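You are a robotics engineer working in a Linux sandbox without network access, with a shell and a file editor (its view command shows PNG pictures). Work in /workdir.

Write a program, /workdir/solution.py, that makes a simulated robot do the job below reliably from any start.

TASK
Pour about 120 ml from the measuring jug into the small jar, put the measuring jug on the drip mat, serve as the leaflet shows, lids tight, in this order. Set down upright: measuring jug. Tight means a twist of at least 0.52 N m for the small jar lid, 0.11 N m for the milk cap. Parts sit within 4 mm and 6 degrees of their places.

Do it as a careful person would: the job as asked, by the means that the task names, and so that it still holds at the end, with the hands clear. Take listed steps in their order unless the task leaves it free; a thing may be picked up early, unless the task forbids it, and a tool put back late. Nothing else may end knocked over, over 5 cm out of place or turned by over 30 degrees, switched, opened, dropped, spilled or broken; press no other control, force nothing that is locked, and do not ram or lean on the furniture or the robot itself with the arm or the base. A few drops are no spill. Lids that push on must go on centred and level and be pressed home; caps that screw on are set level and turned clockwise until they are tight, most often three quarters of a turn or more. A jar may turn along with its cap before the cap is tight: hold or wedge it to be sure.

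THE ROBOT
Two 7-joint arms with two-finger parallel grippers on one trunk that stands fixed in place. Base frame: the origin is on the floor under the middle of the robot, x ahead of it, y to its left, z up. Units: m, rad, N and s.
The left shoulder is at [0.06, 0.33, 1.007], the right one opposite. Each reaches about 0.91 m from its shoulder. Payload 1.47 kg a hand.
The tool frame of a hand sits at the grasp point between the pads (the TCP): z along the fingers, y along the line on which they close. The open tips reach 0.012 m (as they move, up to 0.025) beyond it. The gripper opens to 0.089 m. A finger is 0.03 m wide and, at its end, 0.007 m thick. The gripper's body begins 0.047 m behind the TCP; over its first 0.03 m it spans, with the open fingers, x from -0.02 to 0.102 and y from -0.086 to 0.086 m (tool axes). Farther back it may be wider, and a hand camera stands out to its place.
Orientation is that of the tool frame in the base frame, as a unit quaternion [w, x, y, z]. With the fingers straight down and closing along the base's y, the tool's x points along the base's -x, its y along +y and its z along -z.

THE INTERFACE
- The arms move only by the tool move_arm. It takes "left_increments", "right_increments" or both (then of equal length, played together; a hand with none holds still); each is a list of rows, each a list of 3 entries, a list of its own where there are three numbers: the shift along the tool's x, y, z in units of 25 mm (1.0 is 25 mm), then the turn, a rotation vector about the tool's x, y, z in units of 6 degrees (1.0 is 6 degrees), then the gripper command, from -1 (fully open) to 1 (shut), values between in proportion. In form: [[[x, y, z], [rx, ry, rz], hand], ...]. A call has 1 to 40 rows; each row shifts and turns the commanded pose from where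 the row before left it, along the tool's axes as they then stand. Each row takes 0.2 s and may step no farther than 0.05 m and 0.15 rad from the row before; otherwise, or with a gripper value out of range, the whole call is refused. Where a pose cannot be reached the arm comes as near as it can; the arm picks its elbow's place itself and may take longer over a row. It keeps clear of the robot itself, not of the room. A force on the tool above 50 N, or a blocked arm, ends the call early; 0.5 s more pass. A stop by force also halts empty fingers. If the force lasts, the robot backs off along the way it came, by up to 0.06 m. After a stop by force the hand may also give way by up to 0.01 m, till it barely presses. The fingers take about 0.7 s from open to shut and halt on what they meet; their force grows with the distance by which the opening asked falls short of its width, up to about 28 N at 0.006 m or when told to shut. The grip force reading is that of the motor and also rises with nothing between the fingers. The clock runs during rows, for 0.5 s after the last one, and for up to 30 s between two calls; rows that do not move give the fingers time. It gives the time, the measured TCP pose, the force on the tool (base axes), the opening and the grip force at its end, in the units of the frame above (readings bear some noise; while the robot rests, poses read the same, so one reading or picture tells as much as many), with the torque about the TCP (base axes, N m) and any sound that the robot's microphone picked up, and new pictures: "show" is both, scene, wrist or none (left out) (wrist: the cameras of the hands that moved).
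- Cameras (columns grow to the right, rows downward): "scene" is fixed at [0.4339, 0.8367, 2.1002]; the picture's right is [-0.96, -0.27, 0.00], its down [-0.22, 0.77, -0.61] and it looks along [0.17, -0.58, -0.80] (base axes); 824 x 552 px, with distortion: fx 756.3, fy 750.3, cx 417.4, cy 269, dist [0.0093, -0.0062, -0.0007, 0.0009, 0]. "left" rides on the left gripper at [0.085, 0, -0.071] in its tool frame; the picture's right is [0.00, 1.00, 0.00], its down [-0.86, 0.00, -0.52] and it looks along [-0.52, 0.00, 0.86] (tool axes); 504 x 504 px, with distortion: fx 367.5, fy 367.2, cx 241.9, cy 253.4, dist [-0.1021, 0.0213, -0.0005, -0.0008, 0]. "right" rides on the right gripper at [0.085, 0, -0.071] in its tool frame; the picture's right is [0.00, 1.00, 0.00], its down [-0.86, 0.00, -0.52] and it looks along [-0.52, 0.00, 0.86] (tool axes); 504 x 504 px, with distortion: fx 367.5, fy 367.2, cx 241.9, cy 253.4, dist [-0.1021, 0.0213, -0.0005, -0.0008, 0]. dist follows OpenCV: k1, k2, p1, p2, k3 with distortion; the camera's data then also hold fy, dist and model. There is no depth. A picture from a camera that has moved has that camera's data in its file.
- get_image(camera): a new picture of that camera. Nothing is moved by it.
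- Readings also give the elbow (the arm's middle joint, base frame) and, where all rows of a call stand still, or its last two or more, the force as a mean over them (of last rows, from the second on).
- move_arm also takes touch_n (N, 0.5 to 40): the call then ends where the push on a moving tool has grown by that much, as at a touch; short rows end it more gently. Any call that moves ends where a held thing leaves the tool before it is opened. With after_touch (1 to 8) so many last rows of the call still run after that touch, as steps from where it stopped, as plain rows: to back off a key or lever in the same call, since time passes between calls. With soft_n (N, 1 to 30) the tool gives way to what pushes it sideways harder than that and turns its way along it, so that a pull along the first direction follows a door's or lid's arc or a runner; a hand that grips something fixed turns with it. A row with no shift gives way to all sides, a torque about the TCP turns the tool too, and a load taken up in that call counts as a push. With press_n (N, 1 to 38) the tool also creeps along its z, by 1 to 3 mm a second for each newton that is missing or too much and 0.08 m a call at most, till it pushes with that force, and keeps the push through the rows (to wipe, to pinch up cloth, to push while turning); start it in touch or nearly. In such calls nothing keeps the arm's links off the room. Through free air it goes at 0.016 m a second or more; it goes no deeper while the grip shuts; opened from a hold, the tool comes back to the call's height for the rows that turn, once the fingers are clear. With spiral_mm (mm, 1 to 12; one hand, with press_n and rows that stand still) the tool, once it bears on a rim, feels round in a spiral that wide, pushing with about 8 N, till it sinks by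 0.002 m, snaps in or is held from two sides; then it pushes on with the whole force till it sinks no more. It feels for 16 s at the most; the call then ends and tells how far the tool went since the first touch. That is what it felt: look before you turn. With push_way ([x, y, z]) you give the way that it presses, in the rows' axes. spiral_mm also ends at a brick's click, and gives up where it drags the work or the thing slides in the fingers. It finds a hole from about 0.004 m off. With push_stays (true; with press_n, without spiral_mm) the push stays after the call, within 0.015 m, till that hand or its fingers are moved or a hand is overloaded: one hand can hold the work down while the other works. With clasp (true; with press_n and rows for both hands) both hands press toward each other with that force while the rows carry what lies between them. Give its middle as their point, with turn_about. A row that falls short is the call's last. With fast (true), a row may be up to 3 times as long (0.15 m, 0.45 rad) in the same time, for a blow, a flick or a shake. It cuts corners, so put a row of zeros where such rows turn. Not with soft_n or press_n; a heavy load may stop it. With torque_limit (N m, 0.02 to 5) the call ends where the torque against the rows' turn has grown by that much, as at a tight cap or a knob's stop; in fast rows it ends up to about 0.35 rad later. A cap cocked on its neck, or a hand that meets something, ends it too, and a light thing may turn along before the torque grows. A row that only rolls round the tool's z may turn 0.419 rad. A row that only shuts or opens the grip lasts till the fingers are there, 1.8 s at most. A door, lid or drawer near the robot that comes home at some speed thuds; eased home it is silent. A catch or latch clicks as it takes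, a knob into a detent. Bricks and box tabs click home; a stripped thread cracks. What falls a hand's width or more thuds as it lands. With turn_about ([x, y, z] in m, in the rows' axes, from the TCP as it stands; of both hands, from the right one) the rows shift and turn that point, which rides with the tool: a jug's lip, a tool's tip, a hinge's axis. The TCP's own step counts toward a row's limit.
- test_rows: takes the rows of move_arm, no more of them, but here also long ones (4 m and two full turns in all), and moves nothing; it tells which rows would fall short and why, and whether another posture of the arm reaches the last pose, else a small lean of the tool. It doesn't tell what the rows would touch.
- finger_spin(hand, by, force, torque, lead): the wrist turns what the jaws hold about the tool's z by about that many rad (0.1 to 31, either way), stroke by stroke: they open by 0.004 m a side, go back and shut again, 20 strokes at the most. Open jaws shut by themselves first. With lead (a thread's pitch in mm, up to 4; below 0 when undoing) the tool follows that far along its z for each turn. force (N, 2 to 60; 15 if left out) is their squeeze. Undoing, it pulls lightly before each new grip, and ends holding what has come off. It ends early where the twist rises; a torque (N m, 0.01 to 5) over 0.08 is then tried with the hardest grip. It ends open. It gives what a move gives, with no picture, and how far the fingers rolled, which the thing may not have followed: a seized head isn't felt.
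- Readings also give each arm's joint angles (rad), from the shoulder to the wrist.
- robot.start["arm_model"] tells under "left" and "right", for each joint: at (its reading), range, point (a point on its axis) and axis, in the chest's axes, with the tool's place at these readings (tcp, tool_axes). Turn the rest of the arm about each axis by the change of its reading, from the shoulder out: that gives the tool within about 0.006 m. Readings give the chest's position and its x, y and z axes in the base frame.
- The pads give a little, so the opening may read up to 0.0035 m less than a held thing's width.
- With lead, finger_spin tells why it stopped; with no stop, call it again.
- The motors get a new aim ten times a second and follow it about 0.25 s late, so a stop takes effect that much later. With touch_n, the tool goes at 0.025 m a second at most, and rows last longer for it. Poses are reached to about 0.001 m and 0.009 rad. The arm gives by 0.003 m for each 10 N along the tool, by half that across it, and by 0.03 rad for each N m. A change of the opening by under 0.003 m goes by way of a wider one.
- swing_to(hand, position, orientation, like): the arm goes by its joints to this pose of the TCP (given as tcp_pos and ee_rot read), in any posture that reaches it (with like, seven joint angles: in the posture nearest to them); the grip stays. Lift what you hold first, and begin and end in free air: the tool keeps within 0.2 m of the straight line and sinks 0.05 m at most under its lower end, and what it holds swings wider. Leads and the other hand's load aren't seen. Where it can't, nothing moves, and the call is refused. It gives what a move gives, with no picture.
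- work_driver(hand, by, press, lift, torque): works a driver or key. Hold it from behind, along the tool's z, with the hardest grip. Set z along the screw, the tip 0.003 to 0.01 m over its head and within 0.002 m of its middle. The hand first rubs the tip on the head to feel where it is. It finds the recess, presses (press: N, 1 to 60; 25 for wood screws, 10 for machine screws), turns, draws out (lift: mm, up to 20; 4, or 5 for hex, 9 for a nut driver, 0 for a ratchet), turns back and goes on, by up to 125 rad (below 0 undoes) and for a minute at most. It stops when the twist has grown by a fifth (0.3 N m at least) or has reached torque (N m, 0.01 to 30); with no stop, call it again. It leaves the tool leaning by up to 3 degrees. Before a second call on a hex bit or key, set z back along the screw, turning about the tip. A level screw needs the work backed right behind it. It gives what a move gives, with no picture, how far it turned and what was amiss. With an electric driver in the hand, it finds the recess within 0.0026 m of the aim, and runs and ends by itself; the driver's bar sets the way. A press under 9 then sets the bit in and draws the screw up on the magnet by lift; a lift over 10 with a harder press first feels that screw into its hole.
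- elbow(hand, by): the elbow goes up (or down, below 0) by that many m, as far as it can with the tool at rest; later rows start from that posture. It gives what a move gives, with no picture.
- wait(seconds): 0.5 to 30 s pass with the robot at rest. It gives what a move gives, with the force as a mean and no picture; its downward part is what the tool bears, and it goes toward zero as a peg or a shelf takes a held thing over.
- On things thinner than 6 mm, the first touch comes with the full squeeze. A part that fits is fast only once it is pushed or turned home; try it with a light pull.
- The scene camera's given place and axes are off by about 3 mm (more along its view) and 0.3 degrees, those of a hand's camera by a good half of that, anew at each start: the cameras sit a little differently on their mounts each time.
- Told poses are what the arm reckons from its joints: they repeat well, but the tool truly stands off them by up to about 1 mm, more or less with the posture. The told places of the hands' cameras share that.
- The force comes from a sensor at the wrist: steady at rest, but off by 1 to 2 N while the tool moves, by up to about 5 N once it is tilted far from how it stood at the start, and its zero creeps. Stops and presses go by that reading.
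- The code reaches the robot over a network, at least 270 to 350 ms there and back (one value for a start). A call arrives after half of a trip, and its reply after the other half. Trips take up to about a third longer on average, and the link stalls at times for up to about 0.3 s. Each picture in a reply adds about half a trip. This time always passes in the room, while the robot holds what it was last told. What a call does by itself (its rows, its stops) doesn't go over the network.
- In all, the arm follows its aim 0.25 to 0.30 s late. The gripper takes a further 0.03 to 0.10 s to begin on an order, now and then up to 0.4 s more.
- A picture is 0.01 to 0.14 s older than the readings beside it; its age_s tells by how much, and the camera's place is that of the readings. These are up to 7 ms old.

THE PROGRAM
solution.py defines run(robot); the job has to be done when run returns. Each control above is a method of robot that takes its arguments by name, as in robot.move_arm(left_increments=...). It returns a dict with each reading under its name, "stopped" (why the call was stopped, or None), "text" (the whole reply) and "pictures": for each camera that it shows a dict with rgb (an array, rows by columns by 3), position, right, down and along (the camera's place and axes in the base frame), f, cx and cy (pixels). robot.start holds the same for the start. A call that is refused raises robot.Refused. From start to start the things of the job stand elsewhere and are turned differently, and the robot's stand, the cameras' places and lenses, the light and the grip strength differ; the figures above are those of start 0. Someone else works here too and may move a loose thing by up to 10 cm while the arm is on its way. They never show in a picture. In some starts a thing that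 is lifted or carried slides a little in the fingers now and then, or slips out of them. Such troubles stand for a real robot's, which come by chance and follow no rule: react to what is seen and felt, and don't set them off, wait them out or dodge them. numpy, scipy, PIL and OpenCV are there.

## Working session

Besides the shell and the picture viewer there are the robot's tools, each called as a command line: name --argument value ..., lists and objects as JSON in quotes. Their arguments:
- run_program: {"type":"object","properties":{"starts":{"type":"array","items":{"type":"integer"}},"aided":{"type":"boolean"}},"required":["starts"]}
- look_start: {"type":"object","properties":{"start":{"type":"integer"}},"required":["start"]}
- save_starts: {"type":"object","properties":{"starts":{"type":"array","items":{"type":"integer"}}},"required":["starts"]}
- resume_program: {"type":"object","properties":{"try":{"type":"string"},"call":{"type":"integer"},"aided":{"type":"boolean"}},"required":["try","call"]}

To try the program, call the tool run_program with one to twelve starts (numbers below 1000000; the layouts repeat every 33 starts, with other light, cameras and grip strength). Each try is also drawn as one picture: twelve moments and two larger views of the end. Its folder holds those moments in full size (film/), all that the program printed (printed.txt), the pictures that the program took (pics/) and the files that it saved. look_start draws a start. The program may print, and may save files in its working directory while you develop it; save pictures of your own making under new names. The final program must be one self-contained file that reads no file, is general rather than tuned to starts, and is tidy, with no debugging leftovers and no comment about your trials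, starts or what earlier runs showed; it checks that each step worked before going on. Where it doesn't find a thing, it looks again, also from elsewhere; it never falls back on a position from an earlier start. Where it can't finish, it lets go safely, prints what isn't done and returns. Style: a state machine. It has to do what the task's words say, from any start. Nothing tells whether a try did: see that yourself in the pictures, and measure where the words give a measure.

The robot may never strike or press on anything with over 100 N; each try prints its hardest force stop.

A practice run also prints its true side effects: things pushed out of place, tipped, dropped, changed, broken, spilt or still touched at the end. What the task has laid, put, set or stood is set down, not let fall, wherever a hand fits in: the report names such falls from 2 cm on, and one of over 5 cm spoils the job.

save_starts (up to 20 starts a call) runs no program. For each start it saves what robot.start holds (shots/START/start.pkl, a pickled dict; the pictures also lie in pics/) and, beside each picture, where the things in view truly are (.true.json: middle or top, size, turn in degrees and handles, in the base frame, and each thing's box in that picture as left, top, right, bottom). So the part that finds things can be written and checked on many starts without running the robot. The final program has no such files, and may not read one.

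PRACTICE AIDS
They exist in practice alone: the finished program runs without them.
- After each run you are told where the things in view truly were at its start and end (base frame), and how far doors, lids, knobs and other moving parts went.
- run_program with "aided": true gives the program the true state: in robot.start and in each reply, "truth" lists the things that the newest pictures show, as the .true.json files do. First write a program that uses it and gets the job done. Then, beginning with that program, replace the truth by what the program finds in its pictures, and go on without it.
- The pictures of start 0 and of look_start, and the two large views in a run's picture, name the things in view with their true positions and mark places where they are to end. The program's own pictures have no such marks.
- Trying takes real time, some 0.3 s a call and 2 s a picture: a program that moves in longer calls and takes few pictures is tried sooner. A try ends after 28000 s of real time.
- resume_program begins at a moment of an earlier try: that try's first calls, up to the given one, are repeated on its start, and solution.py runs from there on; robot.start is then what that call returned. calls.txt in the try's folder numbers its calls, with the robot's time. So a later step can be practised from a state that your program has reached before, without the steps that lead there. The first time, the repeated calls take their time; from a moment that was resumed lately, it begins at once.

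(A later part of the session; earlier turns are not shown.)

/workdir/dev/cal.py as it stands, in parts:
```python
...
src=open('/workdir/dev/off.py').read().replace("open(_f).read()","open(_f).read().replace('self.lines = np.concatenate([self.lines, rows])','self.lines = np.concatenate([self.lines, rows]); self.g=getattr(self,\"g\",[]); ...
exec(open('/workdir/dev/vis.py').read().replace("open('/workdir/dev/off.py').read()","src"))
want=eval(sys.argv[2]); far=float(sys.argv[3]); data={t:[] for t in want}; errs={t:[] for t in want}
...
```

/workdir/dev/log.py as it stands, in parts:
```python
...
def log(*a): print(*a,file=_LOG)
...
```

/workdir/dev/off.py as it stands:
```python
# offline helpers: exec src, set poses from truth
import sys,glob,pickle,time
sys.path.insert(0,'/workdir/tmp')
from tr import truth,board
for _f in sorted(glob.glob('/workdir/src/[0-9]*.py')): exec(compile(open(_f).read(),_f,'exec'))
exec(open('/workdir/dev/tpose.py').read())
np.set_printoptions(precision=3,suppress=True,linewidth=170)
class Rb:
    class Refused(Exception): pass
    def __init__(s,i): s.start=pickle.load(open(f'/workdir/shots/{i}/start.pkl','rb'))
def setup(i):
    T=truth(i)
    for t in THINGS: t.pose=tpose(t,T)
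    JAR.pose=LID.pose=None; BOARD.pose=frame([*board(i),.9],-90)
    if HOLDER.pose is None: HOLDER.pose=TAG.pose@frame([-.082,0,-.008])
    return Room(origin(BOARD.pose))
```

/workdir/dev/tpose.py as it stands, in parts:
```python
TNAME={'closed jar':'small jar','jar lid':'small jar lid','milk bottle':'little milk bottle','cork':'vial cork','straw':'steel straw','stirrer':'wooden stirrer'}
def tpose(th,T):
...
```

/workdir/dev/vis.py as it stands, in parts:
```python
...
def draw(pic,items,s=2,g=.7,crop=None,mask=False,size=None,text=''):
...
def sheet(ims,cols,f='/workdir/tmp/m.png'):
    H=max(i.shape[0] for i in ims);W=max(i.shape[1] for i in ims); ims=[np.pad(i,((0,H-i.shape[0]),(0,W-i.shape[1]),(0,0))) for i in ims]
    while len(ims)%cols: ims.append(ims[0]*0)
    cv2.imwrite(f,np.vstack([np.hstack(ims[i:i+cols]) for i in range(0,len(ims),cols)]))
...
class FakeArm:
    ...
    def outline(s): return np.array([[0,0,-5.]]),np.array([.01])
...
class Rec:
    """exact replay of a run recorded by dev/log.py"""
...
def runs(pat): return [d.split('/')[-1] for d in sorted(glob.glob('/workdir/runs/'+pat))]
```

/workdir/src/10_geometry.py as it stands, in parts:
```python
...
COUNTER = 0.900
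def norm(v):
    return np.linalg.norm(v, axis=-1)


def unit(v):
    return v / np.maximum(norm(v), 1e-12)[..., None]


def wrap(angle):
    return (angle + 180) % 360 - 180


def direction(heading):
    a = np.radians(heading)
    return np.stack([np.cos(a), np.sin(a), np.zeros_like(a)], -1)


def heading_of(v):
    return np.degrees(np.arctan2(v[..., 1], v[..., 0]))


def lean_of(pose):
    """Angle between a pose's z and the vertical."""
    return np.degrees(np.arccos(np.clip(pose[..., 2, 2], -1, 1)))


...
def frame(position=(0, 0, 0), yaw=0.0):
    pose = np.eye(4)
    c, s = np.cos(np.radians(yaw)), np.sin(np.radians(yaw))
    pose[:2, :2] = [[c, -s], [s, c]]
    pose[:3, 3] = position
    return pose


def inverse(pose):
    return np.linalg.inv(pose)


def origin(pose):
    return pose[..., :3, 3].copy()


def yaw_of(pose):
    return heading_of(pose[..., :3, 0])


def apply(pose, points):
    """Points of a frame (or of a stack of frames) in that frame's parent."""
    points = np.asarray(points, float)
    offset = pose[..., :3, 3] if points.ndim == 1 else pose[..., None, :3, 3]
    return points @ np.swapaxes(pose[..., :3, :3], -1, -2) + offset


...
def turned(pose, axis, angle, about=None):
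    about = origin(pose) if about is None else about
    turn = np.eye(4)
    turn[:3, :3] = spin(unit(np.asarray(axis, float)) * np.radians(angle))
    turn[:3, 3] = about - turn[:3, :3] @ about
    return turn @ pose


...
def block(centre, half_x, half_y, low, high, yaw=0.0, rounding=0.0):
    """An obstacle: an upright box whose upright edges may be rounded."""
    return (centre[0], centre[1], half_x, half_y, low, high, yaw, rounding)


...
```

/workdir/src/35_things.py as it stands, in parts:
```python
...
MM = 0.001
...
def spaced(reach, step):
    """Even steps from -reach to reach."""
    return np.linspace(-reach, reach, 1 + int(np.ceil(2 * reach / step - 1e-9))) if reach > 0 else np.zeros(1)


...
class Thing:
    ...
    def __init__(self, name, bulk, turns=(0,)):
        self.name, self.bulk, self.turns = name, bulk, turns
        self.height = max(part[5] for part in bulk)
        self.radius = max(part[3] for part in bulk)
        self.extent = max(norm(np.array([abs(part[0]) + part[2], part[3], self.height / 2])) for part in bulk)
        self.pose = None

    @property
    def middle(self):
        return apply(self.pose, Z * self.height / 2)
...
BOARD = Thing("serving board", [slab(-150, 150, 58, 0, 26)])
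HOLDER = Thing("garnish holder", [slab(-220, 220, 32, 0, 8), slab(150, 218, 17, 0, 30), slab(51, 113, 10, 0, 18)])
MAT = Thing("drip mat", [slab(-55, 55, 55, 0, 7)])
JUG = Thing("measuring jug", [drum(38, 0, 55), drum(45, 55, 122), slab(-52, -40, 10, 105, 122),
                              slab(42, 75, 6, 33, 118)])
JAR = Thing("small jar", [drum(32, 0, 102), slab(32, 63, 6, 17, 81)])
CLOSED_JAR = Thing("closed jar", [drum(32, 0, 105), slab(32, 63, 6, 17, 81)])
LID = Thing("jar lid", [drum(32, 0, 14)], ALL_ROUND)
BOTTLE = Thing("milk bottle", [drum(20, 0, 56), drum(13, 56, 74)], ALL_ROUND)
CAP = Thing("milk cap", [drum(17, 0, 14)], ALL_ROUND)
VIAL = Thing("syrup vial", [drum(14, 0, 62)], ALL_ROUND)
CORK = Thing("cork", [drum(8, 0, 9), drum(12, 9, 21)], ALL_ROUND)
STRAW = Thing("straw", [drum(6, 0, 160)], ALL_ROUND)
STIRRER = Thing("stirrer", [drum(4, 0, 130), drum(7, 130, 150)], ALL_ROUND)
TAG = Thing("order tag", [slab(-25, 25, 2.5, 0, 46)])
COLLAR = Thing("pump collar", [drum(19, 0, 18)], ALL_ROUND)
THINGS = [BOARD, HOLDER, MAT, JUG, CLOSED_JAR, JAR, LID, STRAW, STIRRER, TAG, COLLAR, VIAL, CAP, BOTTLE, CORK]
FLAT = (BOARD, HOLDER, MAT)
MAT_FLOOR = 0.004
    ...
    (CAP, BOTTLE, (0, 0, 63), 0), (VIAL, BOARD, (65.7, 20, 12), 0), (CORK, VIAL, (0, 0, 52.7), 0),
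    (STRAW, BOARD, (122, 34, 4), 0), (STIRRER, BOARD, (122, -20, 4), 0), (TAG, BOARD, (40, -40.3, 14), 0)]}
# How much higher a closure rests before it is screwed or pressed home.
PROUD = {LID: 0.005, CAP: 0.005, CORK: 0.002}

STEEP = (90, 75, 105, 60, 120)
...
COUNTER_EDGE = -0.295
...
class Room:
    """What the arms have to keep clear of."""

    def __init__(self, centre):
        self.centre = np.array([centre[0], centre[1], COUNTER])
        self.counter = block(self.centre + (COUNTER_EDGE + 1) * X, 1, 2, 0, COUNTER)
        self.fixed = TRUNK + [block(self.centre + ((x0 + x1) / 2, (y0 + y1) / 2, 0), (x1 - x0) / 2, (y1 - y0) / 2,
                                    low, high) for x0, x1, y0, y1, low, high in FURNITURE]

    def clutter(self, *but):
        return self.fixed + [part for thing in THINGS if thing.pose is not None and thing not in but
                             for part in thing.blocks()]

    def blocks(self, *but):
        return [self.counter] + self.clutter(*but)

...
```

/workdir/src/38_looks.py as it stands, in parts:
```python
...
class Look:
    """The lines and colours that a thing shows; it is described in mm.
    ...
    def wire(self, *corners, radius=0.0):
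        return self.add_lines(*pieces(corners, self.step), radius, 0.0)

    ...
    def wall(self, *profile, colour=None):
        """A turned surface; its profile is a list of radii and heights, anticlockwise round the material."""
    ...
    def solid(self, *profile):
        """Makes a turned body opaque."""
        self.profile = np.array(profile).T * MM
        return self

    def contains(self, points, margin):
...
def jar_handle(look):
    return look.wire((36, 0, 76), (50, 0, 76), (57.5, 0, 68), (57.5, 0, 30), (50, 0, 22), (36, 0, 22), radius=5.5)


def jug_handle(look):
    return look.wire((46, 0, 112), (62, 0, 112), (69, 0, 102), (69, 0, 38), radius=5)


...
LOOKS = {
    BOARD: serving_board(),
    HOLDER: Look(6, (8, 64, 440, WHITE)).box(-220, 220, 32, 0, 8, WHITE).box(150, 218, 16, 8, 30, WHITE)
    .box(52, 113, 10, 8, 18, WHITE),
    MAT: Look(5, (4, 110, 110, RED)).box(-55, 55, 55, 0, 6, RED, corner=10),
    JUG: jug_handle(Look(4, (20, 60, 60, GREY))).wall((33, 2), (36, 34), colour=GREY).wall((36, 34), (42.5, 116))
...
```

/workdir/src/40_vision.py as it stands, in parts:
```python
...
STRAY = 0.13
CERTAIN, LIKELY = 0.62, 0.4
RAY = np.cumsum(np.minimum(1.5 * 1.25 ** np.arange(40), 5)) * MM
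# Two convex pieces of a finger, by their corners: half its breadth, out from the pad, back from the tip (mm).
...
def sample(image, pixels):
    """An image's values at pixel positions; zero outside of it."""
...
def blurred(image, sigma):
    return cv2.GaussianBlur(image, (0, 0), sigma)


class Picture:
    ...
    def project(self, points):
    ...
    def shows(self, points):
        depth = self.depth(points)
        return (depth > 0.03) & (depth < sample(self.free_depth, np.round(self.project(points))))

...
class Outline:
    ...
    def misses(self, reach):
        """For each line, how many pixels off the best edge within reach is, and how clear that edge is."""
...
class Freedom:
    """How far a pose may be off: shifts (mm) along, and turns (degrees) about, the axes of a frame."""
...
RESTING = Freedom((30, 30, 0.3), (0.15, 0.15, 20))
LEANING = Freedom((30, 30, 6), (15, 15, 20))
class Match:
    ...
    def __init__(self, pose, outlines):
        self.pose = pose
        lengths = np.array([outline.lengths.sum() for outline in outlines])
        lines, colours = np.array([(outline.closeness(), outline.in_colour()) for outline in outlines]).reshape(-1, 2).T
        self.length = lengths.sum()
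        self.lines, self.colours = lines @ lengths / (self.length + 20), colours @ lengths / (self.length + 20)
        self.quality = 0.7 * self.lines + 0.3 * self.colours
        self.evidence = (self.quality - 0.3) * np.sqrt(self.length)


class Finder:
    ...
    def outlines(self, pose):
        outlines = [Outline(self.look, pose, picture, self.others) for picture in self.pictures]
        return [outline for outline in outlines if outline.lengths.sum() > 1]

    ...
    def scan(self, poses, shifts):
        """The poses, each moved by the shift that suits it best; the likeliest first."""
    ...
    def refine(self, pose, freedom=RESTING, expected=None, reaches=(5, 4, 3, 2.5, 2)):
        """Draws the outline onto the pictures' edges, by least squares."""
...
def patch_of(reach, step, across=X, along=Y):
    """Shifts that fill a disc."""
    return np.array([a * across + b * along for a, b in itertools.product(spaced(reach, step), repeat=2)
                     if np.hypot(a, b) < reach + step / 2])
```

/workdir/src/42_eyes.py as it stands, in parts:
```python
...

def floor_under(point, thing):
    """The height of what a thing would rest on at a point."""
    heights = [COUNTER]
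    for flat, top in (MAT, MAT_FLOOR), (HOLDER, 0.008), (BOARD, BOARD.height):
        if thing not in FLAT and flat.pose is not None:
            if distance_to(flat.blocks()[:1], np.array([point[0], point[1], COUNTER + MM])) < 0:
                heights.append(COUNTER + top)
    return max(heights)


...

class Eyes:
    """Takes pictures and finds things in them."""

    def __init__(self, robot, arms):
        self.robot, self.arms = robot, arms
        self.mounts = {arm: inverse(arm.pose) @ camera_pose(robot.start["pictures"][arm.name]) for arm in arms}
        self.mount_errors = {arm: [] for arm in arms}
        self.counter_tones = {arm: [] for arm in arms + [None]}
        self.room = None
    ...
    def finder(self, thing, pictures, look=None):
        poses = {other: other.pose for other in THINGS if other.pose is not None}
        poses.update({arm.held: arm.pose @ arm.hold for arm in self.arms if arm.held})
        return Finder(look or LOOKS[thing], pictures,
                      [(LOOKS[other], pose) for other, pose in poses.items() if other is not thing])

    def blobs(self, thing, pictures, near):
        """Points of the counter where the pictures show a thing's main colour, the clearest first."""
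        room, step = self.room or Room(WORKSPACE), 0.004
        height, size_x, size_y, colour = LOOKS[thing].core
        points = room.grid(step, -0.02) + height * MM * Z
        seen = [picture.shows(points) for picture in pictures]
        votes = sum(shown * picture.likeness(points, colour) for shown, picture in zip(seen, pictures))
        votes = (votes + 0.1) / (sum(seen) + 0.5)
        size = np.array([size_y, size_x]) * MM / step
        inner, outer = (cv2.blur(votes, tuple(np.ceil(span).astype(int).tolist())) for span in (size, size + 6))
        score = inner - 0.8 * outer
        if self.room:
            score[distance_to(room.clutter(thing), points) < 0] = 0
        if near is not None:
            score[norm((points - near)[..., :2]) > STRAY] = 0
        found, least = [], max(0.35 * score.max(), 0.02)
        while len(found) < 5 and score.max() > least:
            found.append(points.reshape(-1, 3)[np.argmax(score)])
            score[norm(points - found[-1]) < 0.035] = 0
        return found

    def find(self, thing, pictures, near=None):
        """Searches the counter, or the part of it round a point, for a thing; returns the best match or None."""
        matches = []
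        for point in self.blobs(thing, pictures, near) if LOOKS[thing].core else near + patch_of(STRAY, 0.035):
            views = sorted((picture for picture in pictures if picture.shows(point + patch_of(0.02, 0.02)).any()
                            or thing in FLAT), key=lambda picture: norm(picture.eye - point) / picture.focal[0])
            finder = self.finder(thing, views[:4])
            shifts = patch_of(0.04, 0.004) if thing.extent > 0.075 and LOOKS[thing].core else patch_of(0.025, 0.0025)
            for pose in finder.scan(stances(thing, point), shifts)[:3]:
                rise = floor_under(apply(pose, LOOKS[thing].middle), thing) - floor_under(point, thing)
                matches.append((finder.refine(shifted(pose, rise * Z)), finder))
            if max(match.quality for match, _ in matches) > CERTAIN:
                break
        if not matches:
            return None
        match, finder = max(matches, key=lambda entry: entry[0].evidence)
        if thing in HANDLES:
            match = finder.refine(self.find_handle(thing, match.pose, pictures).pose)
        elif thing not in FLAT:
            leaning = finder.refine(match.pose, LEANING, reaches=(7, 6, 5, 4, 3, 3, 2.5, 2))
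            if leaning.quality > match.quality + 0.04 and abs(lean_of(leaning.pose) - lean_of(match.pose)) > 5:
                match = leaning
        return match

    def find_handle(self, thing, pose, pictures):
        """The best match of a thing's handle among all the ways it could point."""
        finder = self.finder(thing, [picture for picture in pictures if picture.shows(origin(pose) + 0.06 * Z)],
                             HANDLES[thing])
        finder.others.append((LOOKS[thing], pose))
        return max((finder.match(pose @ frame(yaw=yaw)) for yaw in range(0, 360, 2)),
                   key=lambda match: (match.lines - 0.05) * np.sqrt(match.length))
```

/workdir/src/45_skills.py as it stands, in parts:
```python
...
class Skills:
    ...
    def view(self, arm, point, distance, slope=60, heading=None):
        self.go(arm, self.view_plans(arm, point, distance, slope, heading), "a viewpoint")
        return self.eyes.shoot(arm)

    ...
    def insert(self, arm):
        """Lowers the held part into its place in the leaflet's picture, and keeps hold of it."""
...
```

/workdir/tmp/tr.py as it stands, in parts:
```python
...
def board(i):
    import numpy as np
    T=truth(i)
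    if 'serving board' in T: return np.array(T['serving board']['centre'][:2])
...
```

View /workdir/tmp/m.png

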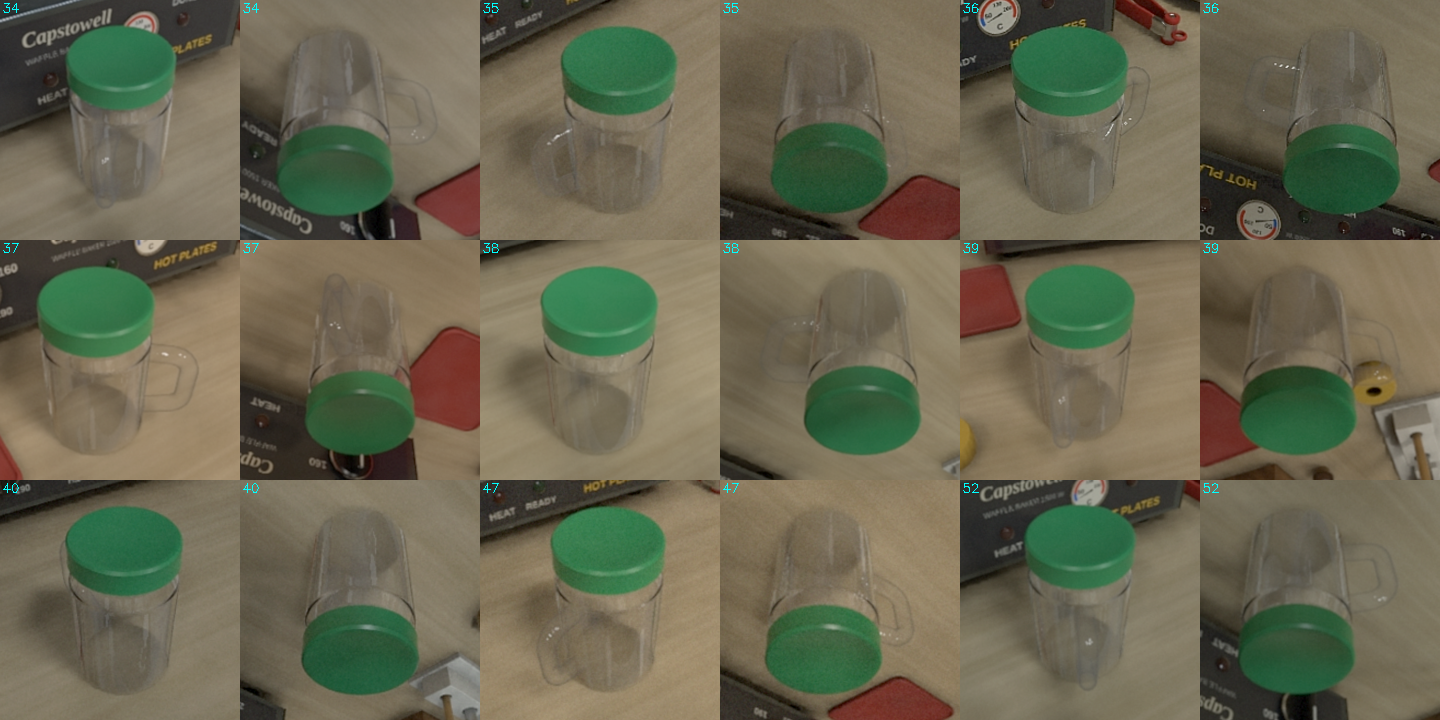

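```bash
cd /workdir && cat > tmp/jarv.py <<'E'
exec(open('/workdir/dev/vis.py').read())
acc={JUG:[],CLOSED_JAR:[]}
u,z=np.meshgrid(np.arange(20,85,.2),np.arange(128,0,-.2)); P=np.stack([u,0*u,z],-1)*MM
for run in runs('011*'):
    R=Rec(run); N=len(R.recs)
    for n in range(1,N+1):
        pic=R.pic(n)
        for t in acc:
            if TNAME.get(t.name,t.name) not in R.r['truth']: continue
            pose=tpose(t,R.T); e=unit(apply(inverse(pose),pic.eye)-[.055,0,.05])
            if abs(e[1])<.5 or abs(e[0])>.35 or not pic.shows(apply(pose,(.06,0,.05))): continue
            pose=R.eyes.finder(t,[pic]).refine(pose,Freedom((3,3,.3),(.1,.1,.1))).pose
            g=sample(np.log(pic.rgb.mean(2)+5).astype('f'),pic.project(apply(pose,P.reshape(-1,3)).reshape(P.shape))); acc[t].append(np.clip(g-blurred(g,12),-.08,.08))
ims=[]
for t,a in acc.items():
    print(len(a)); im=cv2.cvtColor(np.clip(128+np.mean(a,0)*2500,0,255).astype(np.uint8),cv2.COLOR_GRAY2BGR)
    for x in range(20,85,10):
        for zz in range(0,128,10): cv2.circle(im,(int((x-20)*5),int((128-zz)*5)),1,(0,0,255),-1)
        cv2.putText(im,str(x),(int((x-20)*5),635),0,.4,(0,255,255))
    for zz in range(10,128,10): cv2.putText(im,str(zz),(295,int((128-zz)*5)),0,.4,(0,255,255))
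    ims.append(im)
sheet(ims,2)
E
python tmp/jarv.py
```

```text
16
14
```

View /workdir/tmp/m.png

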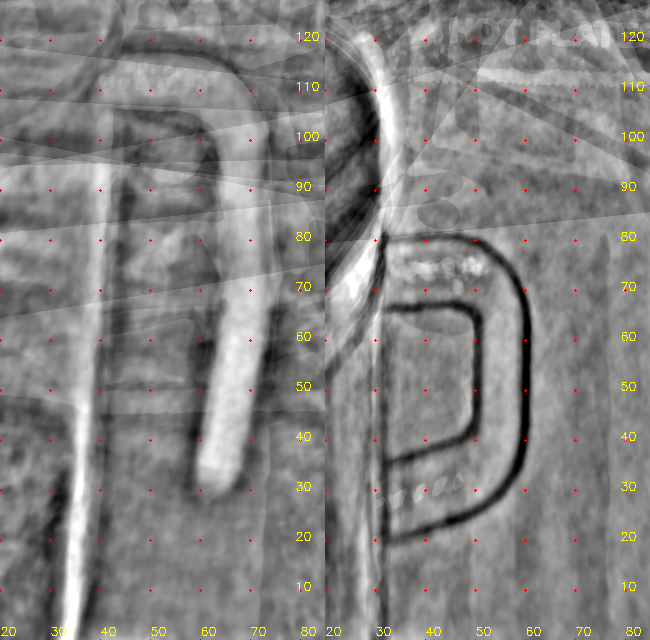

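```bash
cd /workdir && cat > dev/ed.py <<'E'
class Ed:
    def __init__(s,p):
        import glob; s.p=glob.glob(f'/workdir/src/{p}*')[0] if isinstance(p,int) or p[0].isdigit() else '/workdir/'+p; s.s=open(s.p).read()
    def __call__(s,a,b):
        assert s.s.count(a)==1,(s.s.count(a),a); s.s=s.s.replace(a,b); open(s.p,'w').write(s.s); return s
    def span(s,a,z,b):
        """replace from the start of a up to (not including) z; z=None: to the end"""
        assert s.s.count(a)==1,(s.s.count(a),a); i=s.s.index(a); j=len(s.s) if z is None else s.s.index(z,i+1); s.s=s.s[:i]+b+s.s[j:]; open(s.p,'w').write(s.s); return s
E
python - <<'E'
import sys; sys.path.insert(0,'dev'); from ed import Ed
e=Ed(38)
e("look.wire((36, 0, 76), (50, 0, 76), (57.5, 0, 68), (57.5, 0, 30), (50, 0, 22), (36, 0, 22), radius=5.5)",
"""look.wire((34, 0, 73.5), (48, 0, 73.8), (53.5, 0, 70), (55.3, 0, 63), (55.3, 0, 42), (53.5, 0, 36),
                     (48, 0, 32.3), (34, 0, 28.3), radius=4.9)""")
e("look.wire((46, 0, 112), (62, 0, 112), (69, 0, 102), (69, 0, 38), radius=5)","look.wire((46, 0, 112), (58, 0, 111), (65, 0, 107), (68.5, 0, 100), (68.5, 0, 68), (63.5, 0, 35), radius=4.7)")
e("wall((32, 4), (32, 77))","wall((31.7, 4), (31.7, 77))")
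e("HANDLES = {JUG: jug_handle(Look(4)), JAR: jar_handle(Look(4)), CLOSED_JAR: jar_handle(Look(4))}",
"""# A handle is looked for only where it stands out from its vessel.
HANDLES = {JUG: (jug_handle(Look(4)), Look(4).solid((36, 0), (46, 122)))}
HANDLES[JAR] = HANDLES[CLOSED_JAR] = (jar_handle(Look(1.5)), Look(4).solid((35, -2), (35, 107)))""")
e=Ed(40)
e('''    def closeness(self):''','''    def darkness(self):
        """For each line, how clearly it is drawn as a thin dark stroke, which is how glass shows its outline."""
        across = self.picture.project(self.points)[:, None] + np.arange(-3, 4)[:, None] * self.normals[:, None]
        light = np.log(sample(self.picture.rgb, across).mean(2) + 6)
        dip = light @ (0.22, 0.28, -0.25, -0.5, -0.25, 0.28, 0.22)
        return np.clip(dip / (0.06 + abs(light @ (1, 1, 0, 0, 0, -1, -1))), -1, 1)

    def closeness(self):''')
E
cat > tmp/hand.py <<'E'
exec(open('/workdir/dev/vis.py').read())
def scores(e,thing,pose,pic,yaws):
    look,body=HANDLES[thing]; F=e.finder(thing,[pic],look); out=[]
    for y in yaws:
        s=0
        for o in F.outlines(pose@frame(yaw=y)):
            rays=o.points[:,None]+unit(o.points-pic.eye)[:,None]*spaced(.12,.004)[:,None]
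            clear=~body.contains(apply(inverse(pose),rays),0).any(1)
            if thing is JUG: m,c=o.misses(2.5); v=c*np.exp(-(m/1.5)**2)-.1
            else: v=o.darkness()
            s+=(v*o.lengths)[clear].sum()
        out.append(s)
    return np.array(out)
yaws=np.arange(-180,180,1.5)
for run in runs('011*'):
    R=Rec(run); N=len(R.recs); pics=[R.pic(n) for n in range(1,N+1)]; txt=run[-2:]
    for t in CLOSED_JAR,JUG:
        pose=tpose(t,R.T); S=[]; t0=time.time()
        for pic in pics:
            if pic.shows(origin(pose)+.06*Z): S.append(scores(R.eyes,t,R.eyes.finder(t,[pic]).refine(pose,Freedom((3,3,.3),(.1,.1,.1))).pose,pic,yaws))
        for nm,T in(('all',sum(S)),('far',sum(S[:-2])),('last',S[-1]))[:3 if t is not JUG else 1]:
            b=yaws[np.argmax(T)]; txt+=f' | {nm} {b:5.1f} {T.max():4.0f} 2nd {T[abs(wrap(yaws-b))>15].max():3.0f}'
        txt+=f' n{len(S)} {time.time()-t0:.1f}s'
    print(txt)
E
python tmp/hand.py
```

```text
34 | all  -1.5   98 2nd  18 | far -57.0   19 2nd  16 | last  -1.5   98 2nd  18 n3 0.7s | all   1.5  187 2nd  42 n6 1.4s
35 | all  -4.5   21 2nd  19 | far -19.5   13 2nd   8 | last  -1.5   18 2nd  13 n4 0.9s | all   0.0  122 2nd  48 n4 0.8s
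36 | all   0.0  122 2nd  22 | far   0.0   20 2nd   5 | last   0.0   39 2nd   9 n3 0.7s | all   0.0  143 2nd  22 n5 1.2s
37 | all   0.0  243 2nd  46 | far   0.0  101 2nd  30 | last -76.5   20 2nd   7 n5 1.2s | all   0.0  169 2nd  56 n4 0.9s
38 | all   0.0   53 2nd  14 | far -169.5   12 2nd  10 | last   0.0   45 2nd  14 n4 1.0s | all  -1.5  163 2nd  77 n5 1.1s
39 | all   0.0   85 2nd  17 | far   0.0   16 2nd  12 | last   0.0   68 2nd  15 n4 1.1s | all   1.5  198 2nd  69 n7 1.4s
40 | all   0.0   63 2nd  15 | far   0.0   63 2nd  11 | last -85.5    8 2nd   8 n4 1.0s | all -103.5   14 2nd  14 n1 0.2s
47 | all   0.0  110 2nd  15 | far -45.0   10 2nd   9 | last   0.0   81 2nd  13 n3 0.7s | all   0.0  132 2nd  52 n4 0.9s
52 | all   0.0   95 2nd  20 | far -111.0   11 2nd   8 | last   0.0   95 2nd  12 n3 0.7s | all   0.0  199 2nd  69 n6 1.2s
55 | all   0.0   57 2nd  16 | far   0.0   31 2nd   8 | last   3.0   21 2nd  18 n5 1.3s | all   0.0  367 2nd  80 n5 1.1s
60 | all   0.0  222 2nd  39 | far   0.0   99 2nd  21 | last -97.5   12 2nd  11 n3 0.7s | all   0.0  243 2nd  98 n4 0.9s
61 | all   1.5  245 2nd  26 | far   1.5  121 2nd  22 | last   0.0   74 2nd  13 n5 1.2s | all   0.0  171 2nd  48 n4 0.9s
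```

```bash
cd /workdir && python - <<'E'
import sys; sys.path.insert(0,'dev'); from ed import Ed
e=Ed(35)
e('''        self.pose = None

    @property
    def middle''','''        self.pose = self.base = None

    def move_to(self, pose):
        """Gives the thing a new pose; what sits in it or on it goes along."""
        for rider in THINGS:
            if rider.base is self and rider.pose is not None:
                rider.move_to(pose @ inverse(self.pose) @ rider.pose)
        self.pose = pose

    @property
    def middle''')
e('''    (STRAW, BOARD, (122, 34, 4), 0), (STIRRER, BOARD, (122, -20, 4), 0), (TAG, BOARD, (40, -40.3, 14), 0)]}
''','''    (STRAW, BOARD, (122, 34, 4), 0), (STIRRER, BOARD, (122, -20, 4), 0), (TAG, BOARD, (40, -40.3, 14), 0)]}
# Where the garnish waits in its holder.
SOCKETS = {TAG: frame((0.082, 0, 0.008)), STRAW: frame((0.164, 0, 0.008)), STIRRER: frame((0.204, 0, 0.008))}
''')
e('''        self.counter = block(self.centre + (COUNTER_EDGE + 1) * X, 1, 2, 0, COUNTER)
''','''        self.headroom = 0.0
''')
e('''    """What the arms have to keep clear of."""''','''    """What the arms have to keep clear of. While things are unaccounted for, they leave headroom over the counter."""''')
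e("return [self.counter] + self.clutter(*but)","return [block(self.centre + (COUNTER_EDGE + 1) * X, 1, 2, 0, COUNTER + self.headroom)] + self.clutter(*but)")
e=Ed(40)
e('''        self.evidence = (self.quality - 0.3) * np.sqrt(self.length)
''','''        self.evidence = (self.quality - 0.3) * self.length ** 0.75
        self.handle_seen = True
''')
e=Ed(42)
e.span("def floor_under","class Eyes",'''def floors_under(point, thing):
    """The heights of what a thing could be resting on at or close to a point."""
    heights = [COUNTER]
    for flat, top in (MAT, MAT_FLOOR), (HOLDER, 0.008), (BOARD, BOARD.height):
        if thing not in FLAT and flat.pose is not None:
            outside = (abs(apply(inverse(flat.pose), point)[:2]) - flat.bulk[0][2:4]).max()
            if outside < 0.012:
                heights = heights * int(outside > -0.012) + [COUNTER + top]
    return heights


def stances(thing, foot, thorough):
    """The poses in which a thing can rest on a point of a surface; a thorough search takes in the rare ones."""
    if thing in FLAT:
        return [frame(foot, turn - 90) for turn in spaced(45 if thing is MAT or thorough else 18, 0.35 / thing.extent)]
    poses = [] if thing in SOCKETS else [frame(foot)]
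    if thing is CORK or thorough and thing in (LID, CAP):
        poses.append(turned(frame(foot + thing.height * Z), X, 180))
    leans = {BOTTLE: (90, 65, 45, 25), VIAL: (90, 65, 45, 25), CORK: (90, 65, 40), CAP: (25, 50, 90, 155),
             LID: (12, 28), STRAW: (90,), STIRRER: (90,), TAG: (90,)}.get(thing, ())
    for lean in leans if thorough else leans[:1]:
        sine, cosine = np.sin(np.radians(lean)), abs(np.cos(np.radians(lean)))
        middle = frame(Z * (thing.radius * sine + thing.height / 2 * cosine))
        poses += [frame(foot, yaw) @ turned(middle, X, lean) @ frame(-Z * thing.height / 2)
                  for yaw in np.arange(0, 360, min(0.5 / thing.extent, 20))]
    return poses


''')
e.span("    def find(self",None,'''    def find(self, thing, pictures, near=None):
        """Searches the counter, or more thoroughly the part of it round a point; returns the best match or None."""
        matches = []
        if thing in SOCKETS:
            matches.append(self.track(thing, pictures, HOLDER.pose @ SOCKETS[thing]))
        for point in self.blobs(thing, pictures, near):
            if matches and max(match.quality for match in matches) > CERTAIN:
                break
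            views = sorted((picture for picture in pictures if picture.shows(point + patch_of(0.02, 0.02)).any()
                            or thing in FLAT), key=lambda picture: norm(picture.eye - point) / picture.focal[0])
            finder = self.finder(thing, views if thing in FLAT else views[:3])
            shifts = patch_of(0.04, 0.004) if thing.extent > 0.075 else patch_of(0.022, 0.0025)
            for floor in floors_under(point, thing):
                poses = stances(thing, np.append(point[:2], floor), near is not None)
                for pose in finder.scan(poses[:1], shifts) + finder.scan(poses[1:], shifts)[:4]:
                    propped = 4 < lean_of(pose) % 90 < 86
                    match = finder.refine(pose, LEANING if propped else RESTING)
                    if not propped or 10 < lean_of(match.pose) % 90 < 82:
                        matches.append(self.finder(thing, pictures).match(match.pose))
        matches = [match for match in matches if match.quality > LIKELY]
        best = max(matches, key=lambda match: match.evidence * (1.15 if lean_of(match.pose) < 4 else 1), default=None)
        if best and thing in HANDLES:
            self.turn_to_handle(thing, best, pictures, 0)
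        return best

    def track(self, thing, pictures, pose):
        """The best match of a thing close to a pose."""
        finder = self.finder(thing, pictures)
        match = finder.refine(pose)
        guess = finder.scan([pose], patch_of(0.012, 0.0015))[0]
        if norm(origin(guess) - origin(match.pose)) > 0.0015:
            match = max(match, finder.refine(guess), key=lambda option: option.quality)
        if thing in HANDLES:
            self.turn_to_handle(thing, match, pictures, HANDLE_SEEN)
        return match

    def turn_to_handle(self, thing, match, pictures, trust):
        """Turns a match so that its handle is where the pictures show it; trust favours the present way."""
        handle, vessel = HANDLES[thing]
        finder = self.finder(thing, [view for view in pictures if view.shows(origin(match.pose) + 0.06 * Z)], handle)
        yaws = np.arange(-180, 180, 1.5)
        scores = trust * np.exp(-(yaws / 8) ** 2)
        for i, yaw in enumerate(yaws):
            for outline in finder.outlines(match.pose @ frame(yaw=yaw)):
                points = outline.points[:, None]
                rays = points + unit(points - outline.picture.eye) * spaced(0.12, 0.005)[:, None]
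                clear = ~vessel.contains(apply(inverse(match.pose), rays), 0.0).any(1)
                merit = outline.sharpness() - 0.1 if thing is JUG else outline.darkness()
                scores[i] += merit[clear] @ outline.lengths[clear]
        best = yaws[np.argmax(scores)]
        match.pose = match.pose @ frame(yaw=best)
        match.handle_seen = scores.max() > HANDLE_SEEN + 1.3 * scores[abs(wrap(yaws - best)) > 15].max()

    def in_hand(self, arm, picture):
        """The pose of the held thing in the tool frame; it may have slid or swung between the pads."""
        finder, tool = self.finder(arm.held, [picture]), arm.pose
        expected, pads = tool @ arm.hold, apply(tool, 0.01 * Z)
        match = finder.refine(expected, Freedom((1.5, 0.7, 0.7), (0.7, 1.5, 0.7), tool[:3, :3], pads))
        guesses = [turned(expected, tool[:3, 1], swing, pads) for swing in spaced(18, 2)]
        guess = finder.scan(guesses, patch_of(0.012, 0.0015, tool[:3, 0], tool[:3, 2]))[0]
        slid = finder.refine(guess, Freedom((5, 0.7, 5), (2, 5, 2), tool[:3, :3], pads))
        if slid.lines > max(match.lines + 0.07, LIKELY):
            match = slid
        return inverse(tool) @ match.pose

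    @staticmethod
    def level(picture, jar):
        """How high the dark drink stands in the jar, and how clearly that shows."""
        heights = np.arange(JAR_FLOOR, 0.074, 0.0002)
        far_side = 0.031 * direction(heading_of(origin(jar) - picture.eye) + spaced(55, 2.5))
        points = origin(jar) + far_side + heights[:, None, None] * Z
        tones = sample(picture.tones, picture.project(points))[..., 2] - picture.counter_tone[2]
        return tones, picture.shows(points), heights
''')
e('''        height, size_x, size_y, colour = LOOKS[thing].core
''','''        if not LOOKS[thing].core:
            return [] if near is None else sorted(near + patch_of(STRAY, 0.05), key=lambda point: norm(point - near))
        height, size_x, size_y, colour = LOOKS[thing].core
''')
e=Ed(40)
e('''    def darkness(self):''','''    def sharpness(self):
        """For each line, how clearly it lies on an edge."""
        misses, clarity = self.misses(2.5)
        return clarity * np.exp(-(misses / 1.5) ** 2)

    def darkness(self):''')
e("CERTAIN, LIKELY = 0.62, 0.4\n","CERTAIN, LIKELY = 0.62, 0.35\nHANDLE_SEEN = 22\nJAR_FLOOR = 0.0062\n")
E
cat > tmp/det2.py <<'E'
exec(open('/workdir/dev/vis.py').read())
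from collections import defaultdict
S=defaultdict(list); ims=[]
def judge(tag,t,m,T,e,pics,dt):
    tr=T.get(TNAME.get(t.name,t.name))
    if m is None: print(tag,t.name,'none'); return
    if tr is None: return
    tp=tpose(t,T); err=(apply(m.pose,Z*t.height/2)-apply(tp,Z*t.height/2))*1000; dy=wrap(yaw_of(m.pose)-yaw_of(tp)) if len(t.turns)==1 and t is not MAT else 0; dl=lean_of(m.pose)-tr['tilt']
    if not(norm(err)<3.5 and abs(dy)<5 and abs(dl)<5) or not m.handle_seen or tr['tilt']>4:
        print(tag,t.name,err.round(1),f'dyaw {dy:.0f} lean {lean_of(m.pose):.0f}/{tr["tilt"]} q {m.lines:.2f} {m.colours:.2f} len {m.length:.0f}',m.handle_seen,f'{dt:.1f}s')
        o=max(e.finder(t,pics).outlines(m.pose),key=lambda o:o.lengths.sum()); ims.append(draw(o.picture,[o],crop=True,size=185,text=f'{tag} {t.name}'))
    else: S[t.name].append([*err,dy,m.lines,m.colours,m.quality,dt])
for run in runs(sys.argv[1]):
    R=Rec(run); e=R.eyes; N=len(R.recs); far=R.first[1:]; close=[]
    BOARD.pose=frame([*board(R.no%33),.9],-90)
    for n in range(1,N+1):
        p=R.pic(n,False); aim=p.eye+p.axes[2]*.36
        (far if abs(aim[2]-.9)<.015 else close).append(p)
    for t in [BOARD,HOLDER,MAT,JUG,CLOSED_JAR,STRAW,STIRRER,TAG,COLLAR,VIAL,CAP,BOTTLE,CORK]:
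        t0=time.time(); m=e.find(t,far); judge(run[-2:],t,m,R.T,e,far,time.time()-t0)
        if m: t.pose=m.pose
    for t in VIAL,CAP,BOTTLE,CORK,CLOSED_JAR:
        c=apply(tpose(t,R.T),Z*t.height/2); v=[p for p in close if norm(np.cross(c-p.eye,p.axes[2]))<.012]
        if v: t0=time.time(); m=e.find(t,v,c); judge(run[-2:]+'c',t,m,R.T,e,v,time.time()-t0)
np.set_printoptions(precision=2)
for k,v in S.items(): v=np.array(v); print(f'{k:15}',len(v),'mean',v[:,:4].mean(0),'sd',v[:,:4].std(0),'min',v[:,4:7].min(0),'med',np.median(v[:,4:],0))
if ims: sheet(ims[:40],8)
E
time python tmp/det2.py '011*'; tail -qn1 runs/011*/log.txt | head -3
```

```text
34 closed jar [-2.   1.1 -0. ] dyaw -74 lean 0/0 q 0.58 0.75 len 1196 False 0.5s
34 syrup vial [ 0.7  0.8 -0.1] dyaw 0 lean 90/90 q 0.65 0.34 len 372 True 4.9s
34c syrup vial [ 1.7  1.3 -0.5] dyaw 0 lean 90/90 q 0.73 0.32 len 739 True 6.8s
35 closed jar [-1.3 -0.  -0.2] dyaw -19 lean 0/0 q 0.50 0.75 len 1842 False 0.7s
35 milk bottle [ 403.6 -186.7  -25. ] dyaw 0 lean 90/0 q 0.32 0.78 len 992 True 3.9s
35c closed jar [-1.5 -0.6 -0.3] dyaw -14 lean 0/0 q 0.62 0.82 len 1720 False 0.6s
36 closed jar [-1.2  0.4 -0.1] dyaw 0 lean 0/0 q 0.63 0.89 len 950 False 0.5s
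36 syrup vial [120.3  12.9 -17. ] dyaw 0 lean 90/46 q 0.53 0.75 len 434 True 4.2s
36c syrup vial [ 0.9 -0.4 -1. ] dyaw 0 lean 45/46 q 0.74 0.63 len 943 True 2.3s
37 straw [-5.3  3.4  0.8] dyaw 0 lean 0/0 q 0.57 0.73 len 1073 True 5.5s
37 order tag [-4.8  0.   0.6] dyaw -1 lean 0/0 q 0.48 0.65 len 727 True 0.3s
37 milk cap [-5.5 -1.5 -0.1] dyaw 0 lean 0/0 q 0.65 0.76 len 277 True 0.2s
37 cork [-4.   0.8  0.4] dyaw 0 lean 0/0 q 0.63 0.31 len 341 True 1.3s
38 measuring jug [3.2 1.6 0.4] dyaw -3 lean 0/0 q 0.41 0.83 len 2363 True 1.1s
38 closed jar [ 0.3  1.1 -0.2] dyaw 84 lean 0/0 q 0.59 0.80 len 1537 False 0.6s
38 cork [-230.1  224.5    2. ] dyaw 0 lean 90/180 q 0.39 0.44 len 163 True 0.9s
38c cork [-0.1 -0.2  0.1] dyaw 0 lean 180/180 q 0.66 0.19 len 564 True 2.9s
38c closed jar [ 0.7  0.1 -0.9] dyaw 0 lean 0/0 q 0.66 0.86 len 1744 False 0.5s
39 closed jar [-0.8  0.8  0. ] dyaw 0 lean 0/0 q 0.52 0.74 len 2153 False 0.7s
39 syrup vial [215.4  65.    0. ] dyaw 0 lean 90/90 q 0.35 0.70 len 570 True 4.7s
39 milk cap [-0.3  0.2  1.7] dyaw 0 lean 29/26 q 0.79 0.62 len 523 True 0.7s
39 milk bottle [-1.2 -0.7 -0.1] dyaw 0 lean 90/90 q 0.78 0.76 len 403 True 3.4s
39c syrup vial [ 0.3  0.1 -0.5] dyaw 0 lean 90/90 q 0.74 0.47 len 1023 True 2.2s
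39c milk cap [ 0.3  0.3 -0.2] dyaw 0 lean 24/26 q 0.79 0.65 len 593 True 1.0s
39c milk bottle [-0.1 -0.3 -0.3] dyaw 0 lean 90/90 q 0.79 0.85 len 787 True 1.0s
40 measuring jug [-0.6  0.4  0.6] dyaw -103 lean 0/0 q 0.49 0.76 len 1354 False 0.4s
40c closed jar [-0.1 -0.  -0.6] dyaw 1 lean 0/0 q 0.68 0.92 len 1755 False 0.5s
47 closed jar [-0.4  1.3 -0. ] dyaw 111 lean 0/0 q 0.58 0.80 len 1391 False 0.4s
47 syrup vial [248.8 125.5   0. ] dyaw 0 lean 90/90 q 0.42 0.72 len 536 True 4.4s
47c syrup vial [-0.3  0.2 -0.1] dyaw 0 lean 90/90 q 0.80 0.48 len 1017 True 1.0s
52 closed jar [ 0.5 -0.   0. ] dyaw -114 lean 0/0 q 0.56 0.79 len 1204 False 0.4s
52 syrup vial [ 287.2 -243.4  -17. ] dyaw 0 lean 90/0 q 0.46 0.58 len 594 True 4.1s
52 milk cap [-1.3 -1.2 -0.2] dyaw 0 lean 28/27 q 0.71 0.84 len 505 True 0.6s
52 cork [-116.4  354.7    2. ] dyaw 0 lean 90/180 q 0.41 0.46 len 142 True 0.9s
52c milk cap [-0.9 -0.9  0.3] dyaw 0 lean 156/27 q 0.66 0.87 len 778 True 0.9s
52c cork [ 0.1  0.1 -0.1] dyaw 0 lean 180/180 q 0.67 0.46 len 581 True 3.0s
55 syrup vial [120.9 -10.6 -16. ] dyaw 0 lean 90/48 q 0.48 0.71 len 474 True 4.0s
55c syrup vial [-0.   0.1 -0.4] dyaw 0 lean 48/48 q 0.81 0.75 len 871 True 1.2s
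55c closed jar [ 0.5  0.4 -0.6] dyaw -1 lean 0/0 q 0.64 0.81 len 1779 False 0.5s
60 syrup vial [ 248.3 -198.7   -0. ] dyaw 0 lean 90/90 q 0.43 0.71 len 380 True 4.6s
60 milk bottle [ 1.  -0.7 -0.1] dyaw 0 lean 90/90 q 0.71 0.79 len 447 True 2.2s
60c syrup vial [-0.6  0.1 -0. ] dyaw 0 lean 90/90 q 0.72 0.47 len 1011 True 1.0s
60c milk bottle [ 0.6 -0.7 -0.4] dyaw 0 lean 90/90 q 0.71 0.86 len 874 True 1.1s
61 milk bottle [-0.   0.5 -0.1] dyaw 0 lean 90/90 q 0.85 0.77 len 469 True 2.4s
61c milk bottle [-0.4 -0.3 -0.4] dyaw 0 lean 90/90 q 0.83 0.88 len 992 True 1.2s
serving board   12 mean [-0.45 -0.05 -0.4   0.17] sd [0.59 0.46 0.29 0.31] min [0.52 0.81 0.61] med [0.79 0.83 0.8  1.26]
garnish holder  12 mean [-0.55  0.03 -0.37 -0.09] sd [0.71 0.58 0.47 0.27] min [0.55 0.73 0.6 ] med [0.75 0.77 0.75 1.17]
drip mat        12 mean [-1.16  0.75  0.66  0.  ] sd [0.62 0.75 0.21 0.  ] min [0.64 0.63 0.64] med [0.77 0.72 0.76 0.7 ]
measuring jug   10 mean [ 0.71 -0.05  0.29  0.22] sd [0.92 1.14 0.26 1.66] min [0.39 0.77 0.52] med [0.47 0.82 0.58 1.14]
straw           11 mean [-0.05 -0.07 -0.21  0.  ] sd [0.55 0.81 0.47 0.  ] min [0.69 0.73 0.71] med [0.74 0.78 0.75 0.12]
stirrer         12 mean [ 0.12  0.11 -0.28  0.  ] sd [0.64 0.64 0.61 0.  ] min [0.62 0.76 0.67] med [0.66 0.81 0.71 0.15]
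order tag       11 mean [ 0.1   0.1  -0.4   0.27] sd [0.57 0.69 0.46 0.43] min [0.62 0.67 0.64] med [0.67 0.74 0.69 0.13]
pump collar     12 mean [-0.54  0.37 -0.01  0.  ] sd [0.41 0.6  0.06 0.  ] min [0.52 0.81 0.62] med [0.72 0.85 0.76 0.1 ]
milk cap        9 mean [-0.05 -0.01 -0.1   0.  ] sd [0.76 0.82 0.08 0.  ] min [0.72 0.56 0.73] med [0.85 0.83 0.82 0.26]
milk bottle     8 mean [-0.15 -0.02  0.09  0.  ] sd [0.35 0.54 0.16 0.  ] min [0.49 0.67 0.54] med [0.78 0.82 0.78 0.84]
cork            9 mean [0.01 0.01 0.58 0.  ] sd [0.63 0.57 0.1  0.  ] min [0.64 0.24 0.56] med [0.71 0.56 0.66 0.44]
closed jar      13 mean [-0.11  0.54 -0.51 -0.07] sd [0.64 0.72 0.38 0.4 ] min [0.53 0.6  0.58] med [0.61 0.81 0.67 0.57]
syrup vial      5 mean [-0.78  0.1   0.21  0.  ] sd [1.05 0.84 0.24 0.  ] min [0.54 0.54 0.54] med [0.76 0.78 0.77 0.76]
real 111.01769876480103 cpu 3.512917014
real 105.70714354515076 cpu 4.879610443
real 124.08753490447998 cpu 3.994279567
real	3m12.147s
user	3m12.069s
sys	0m0.656s
```

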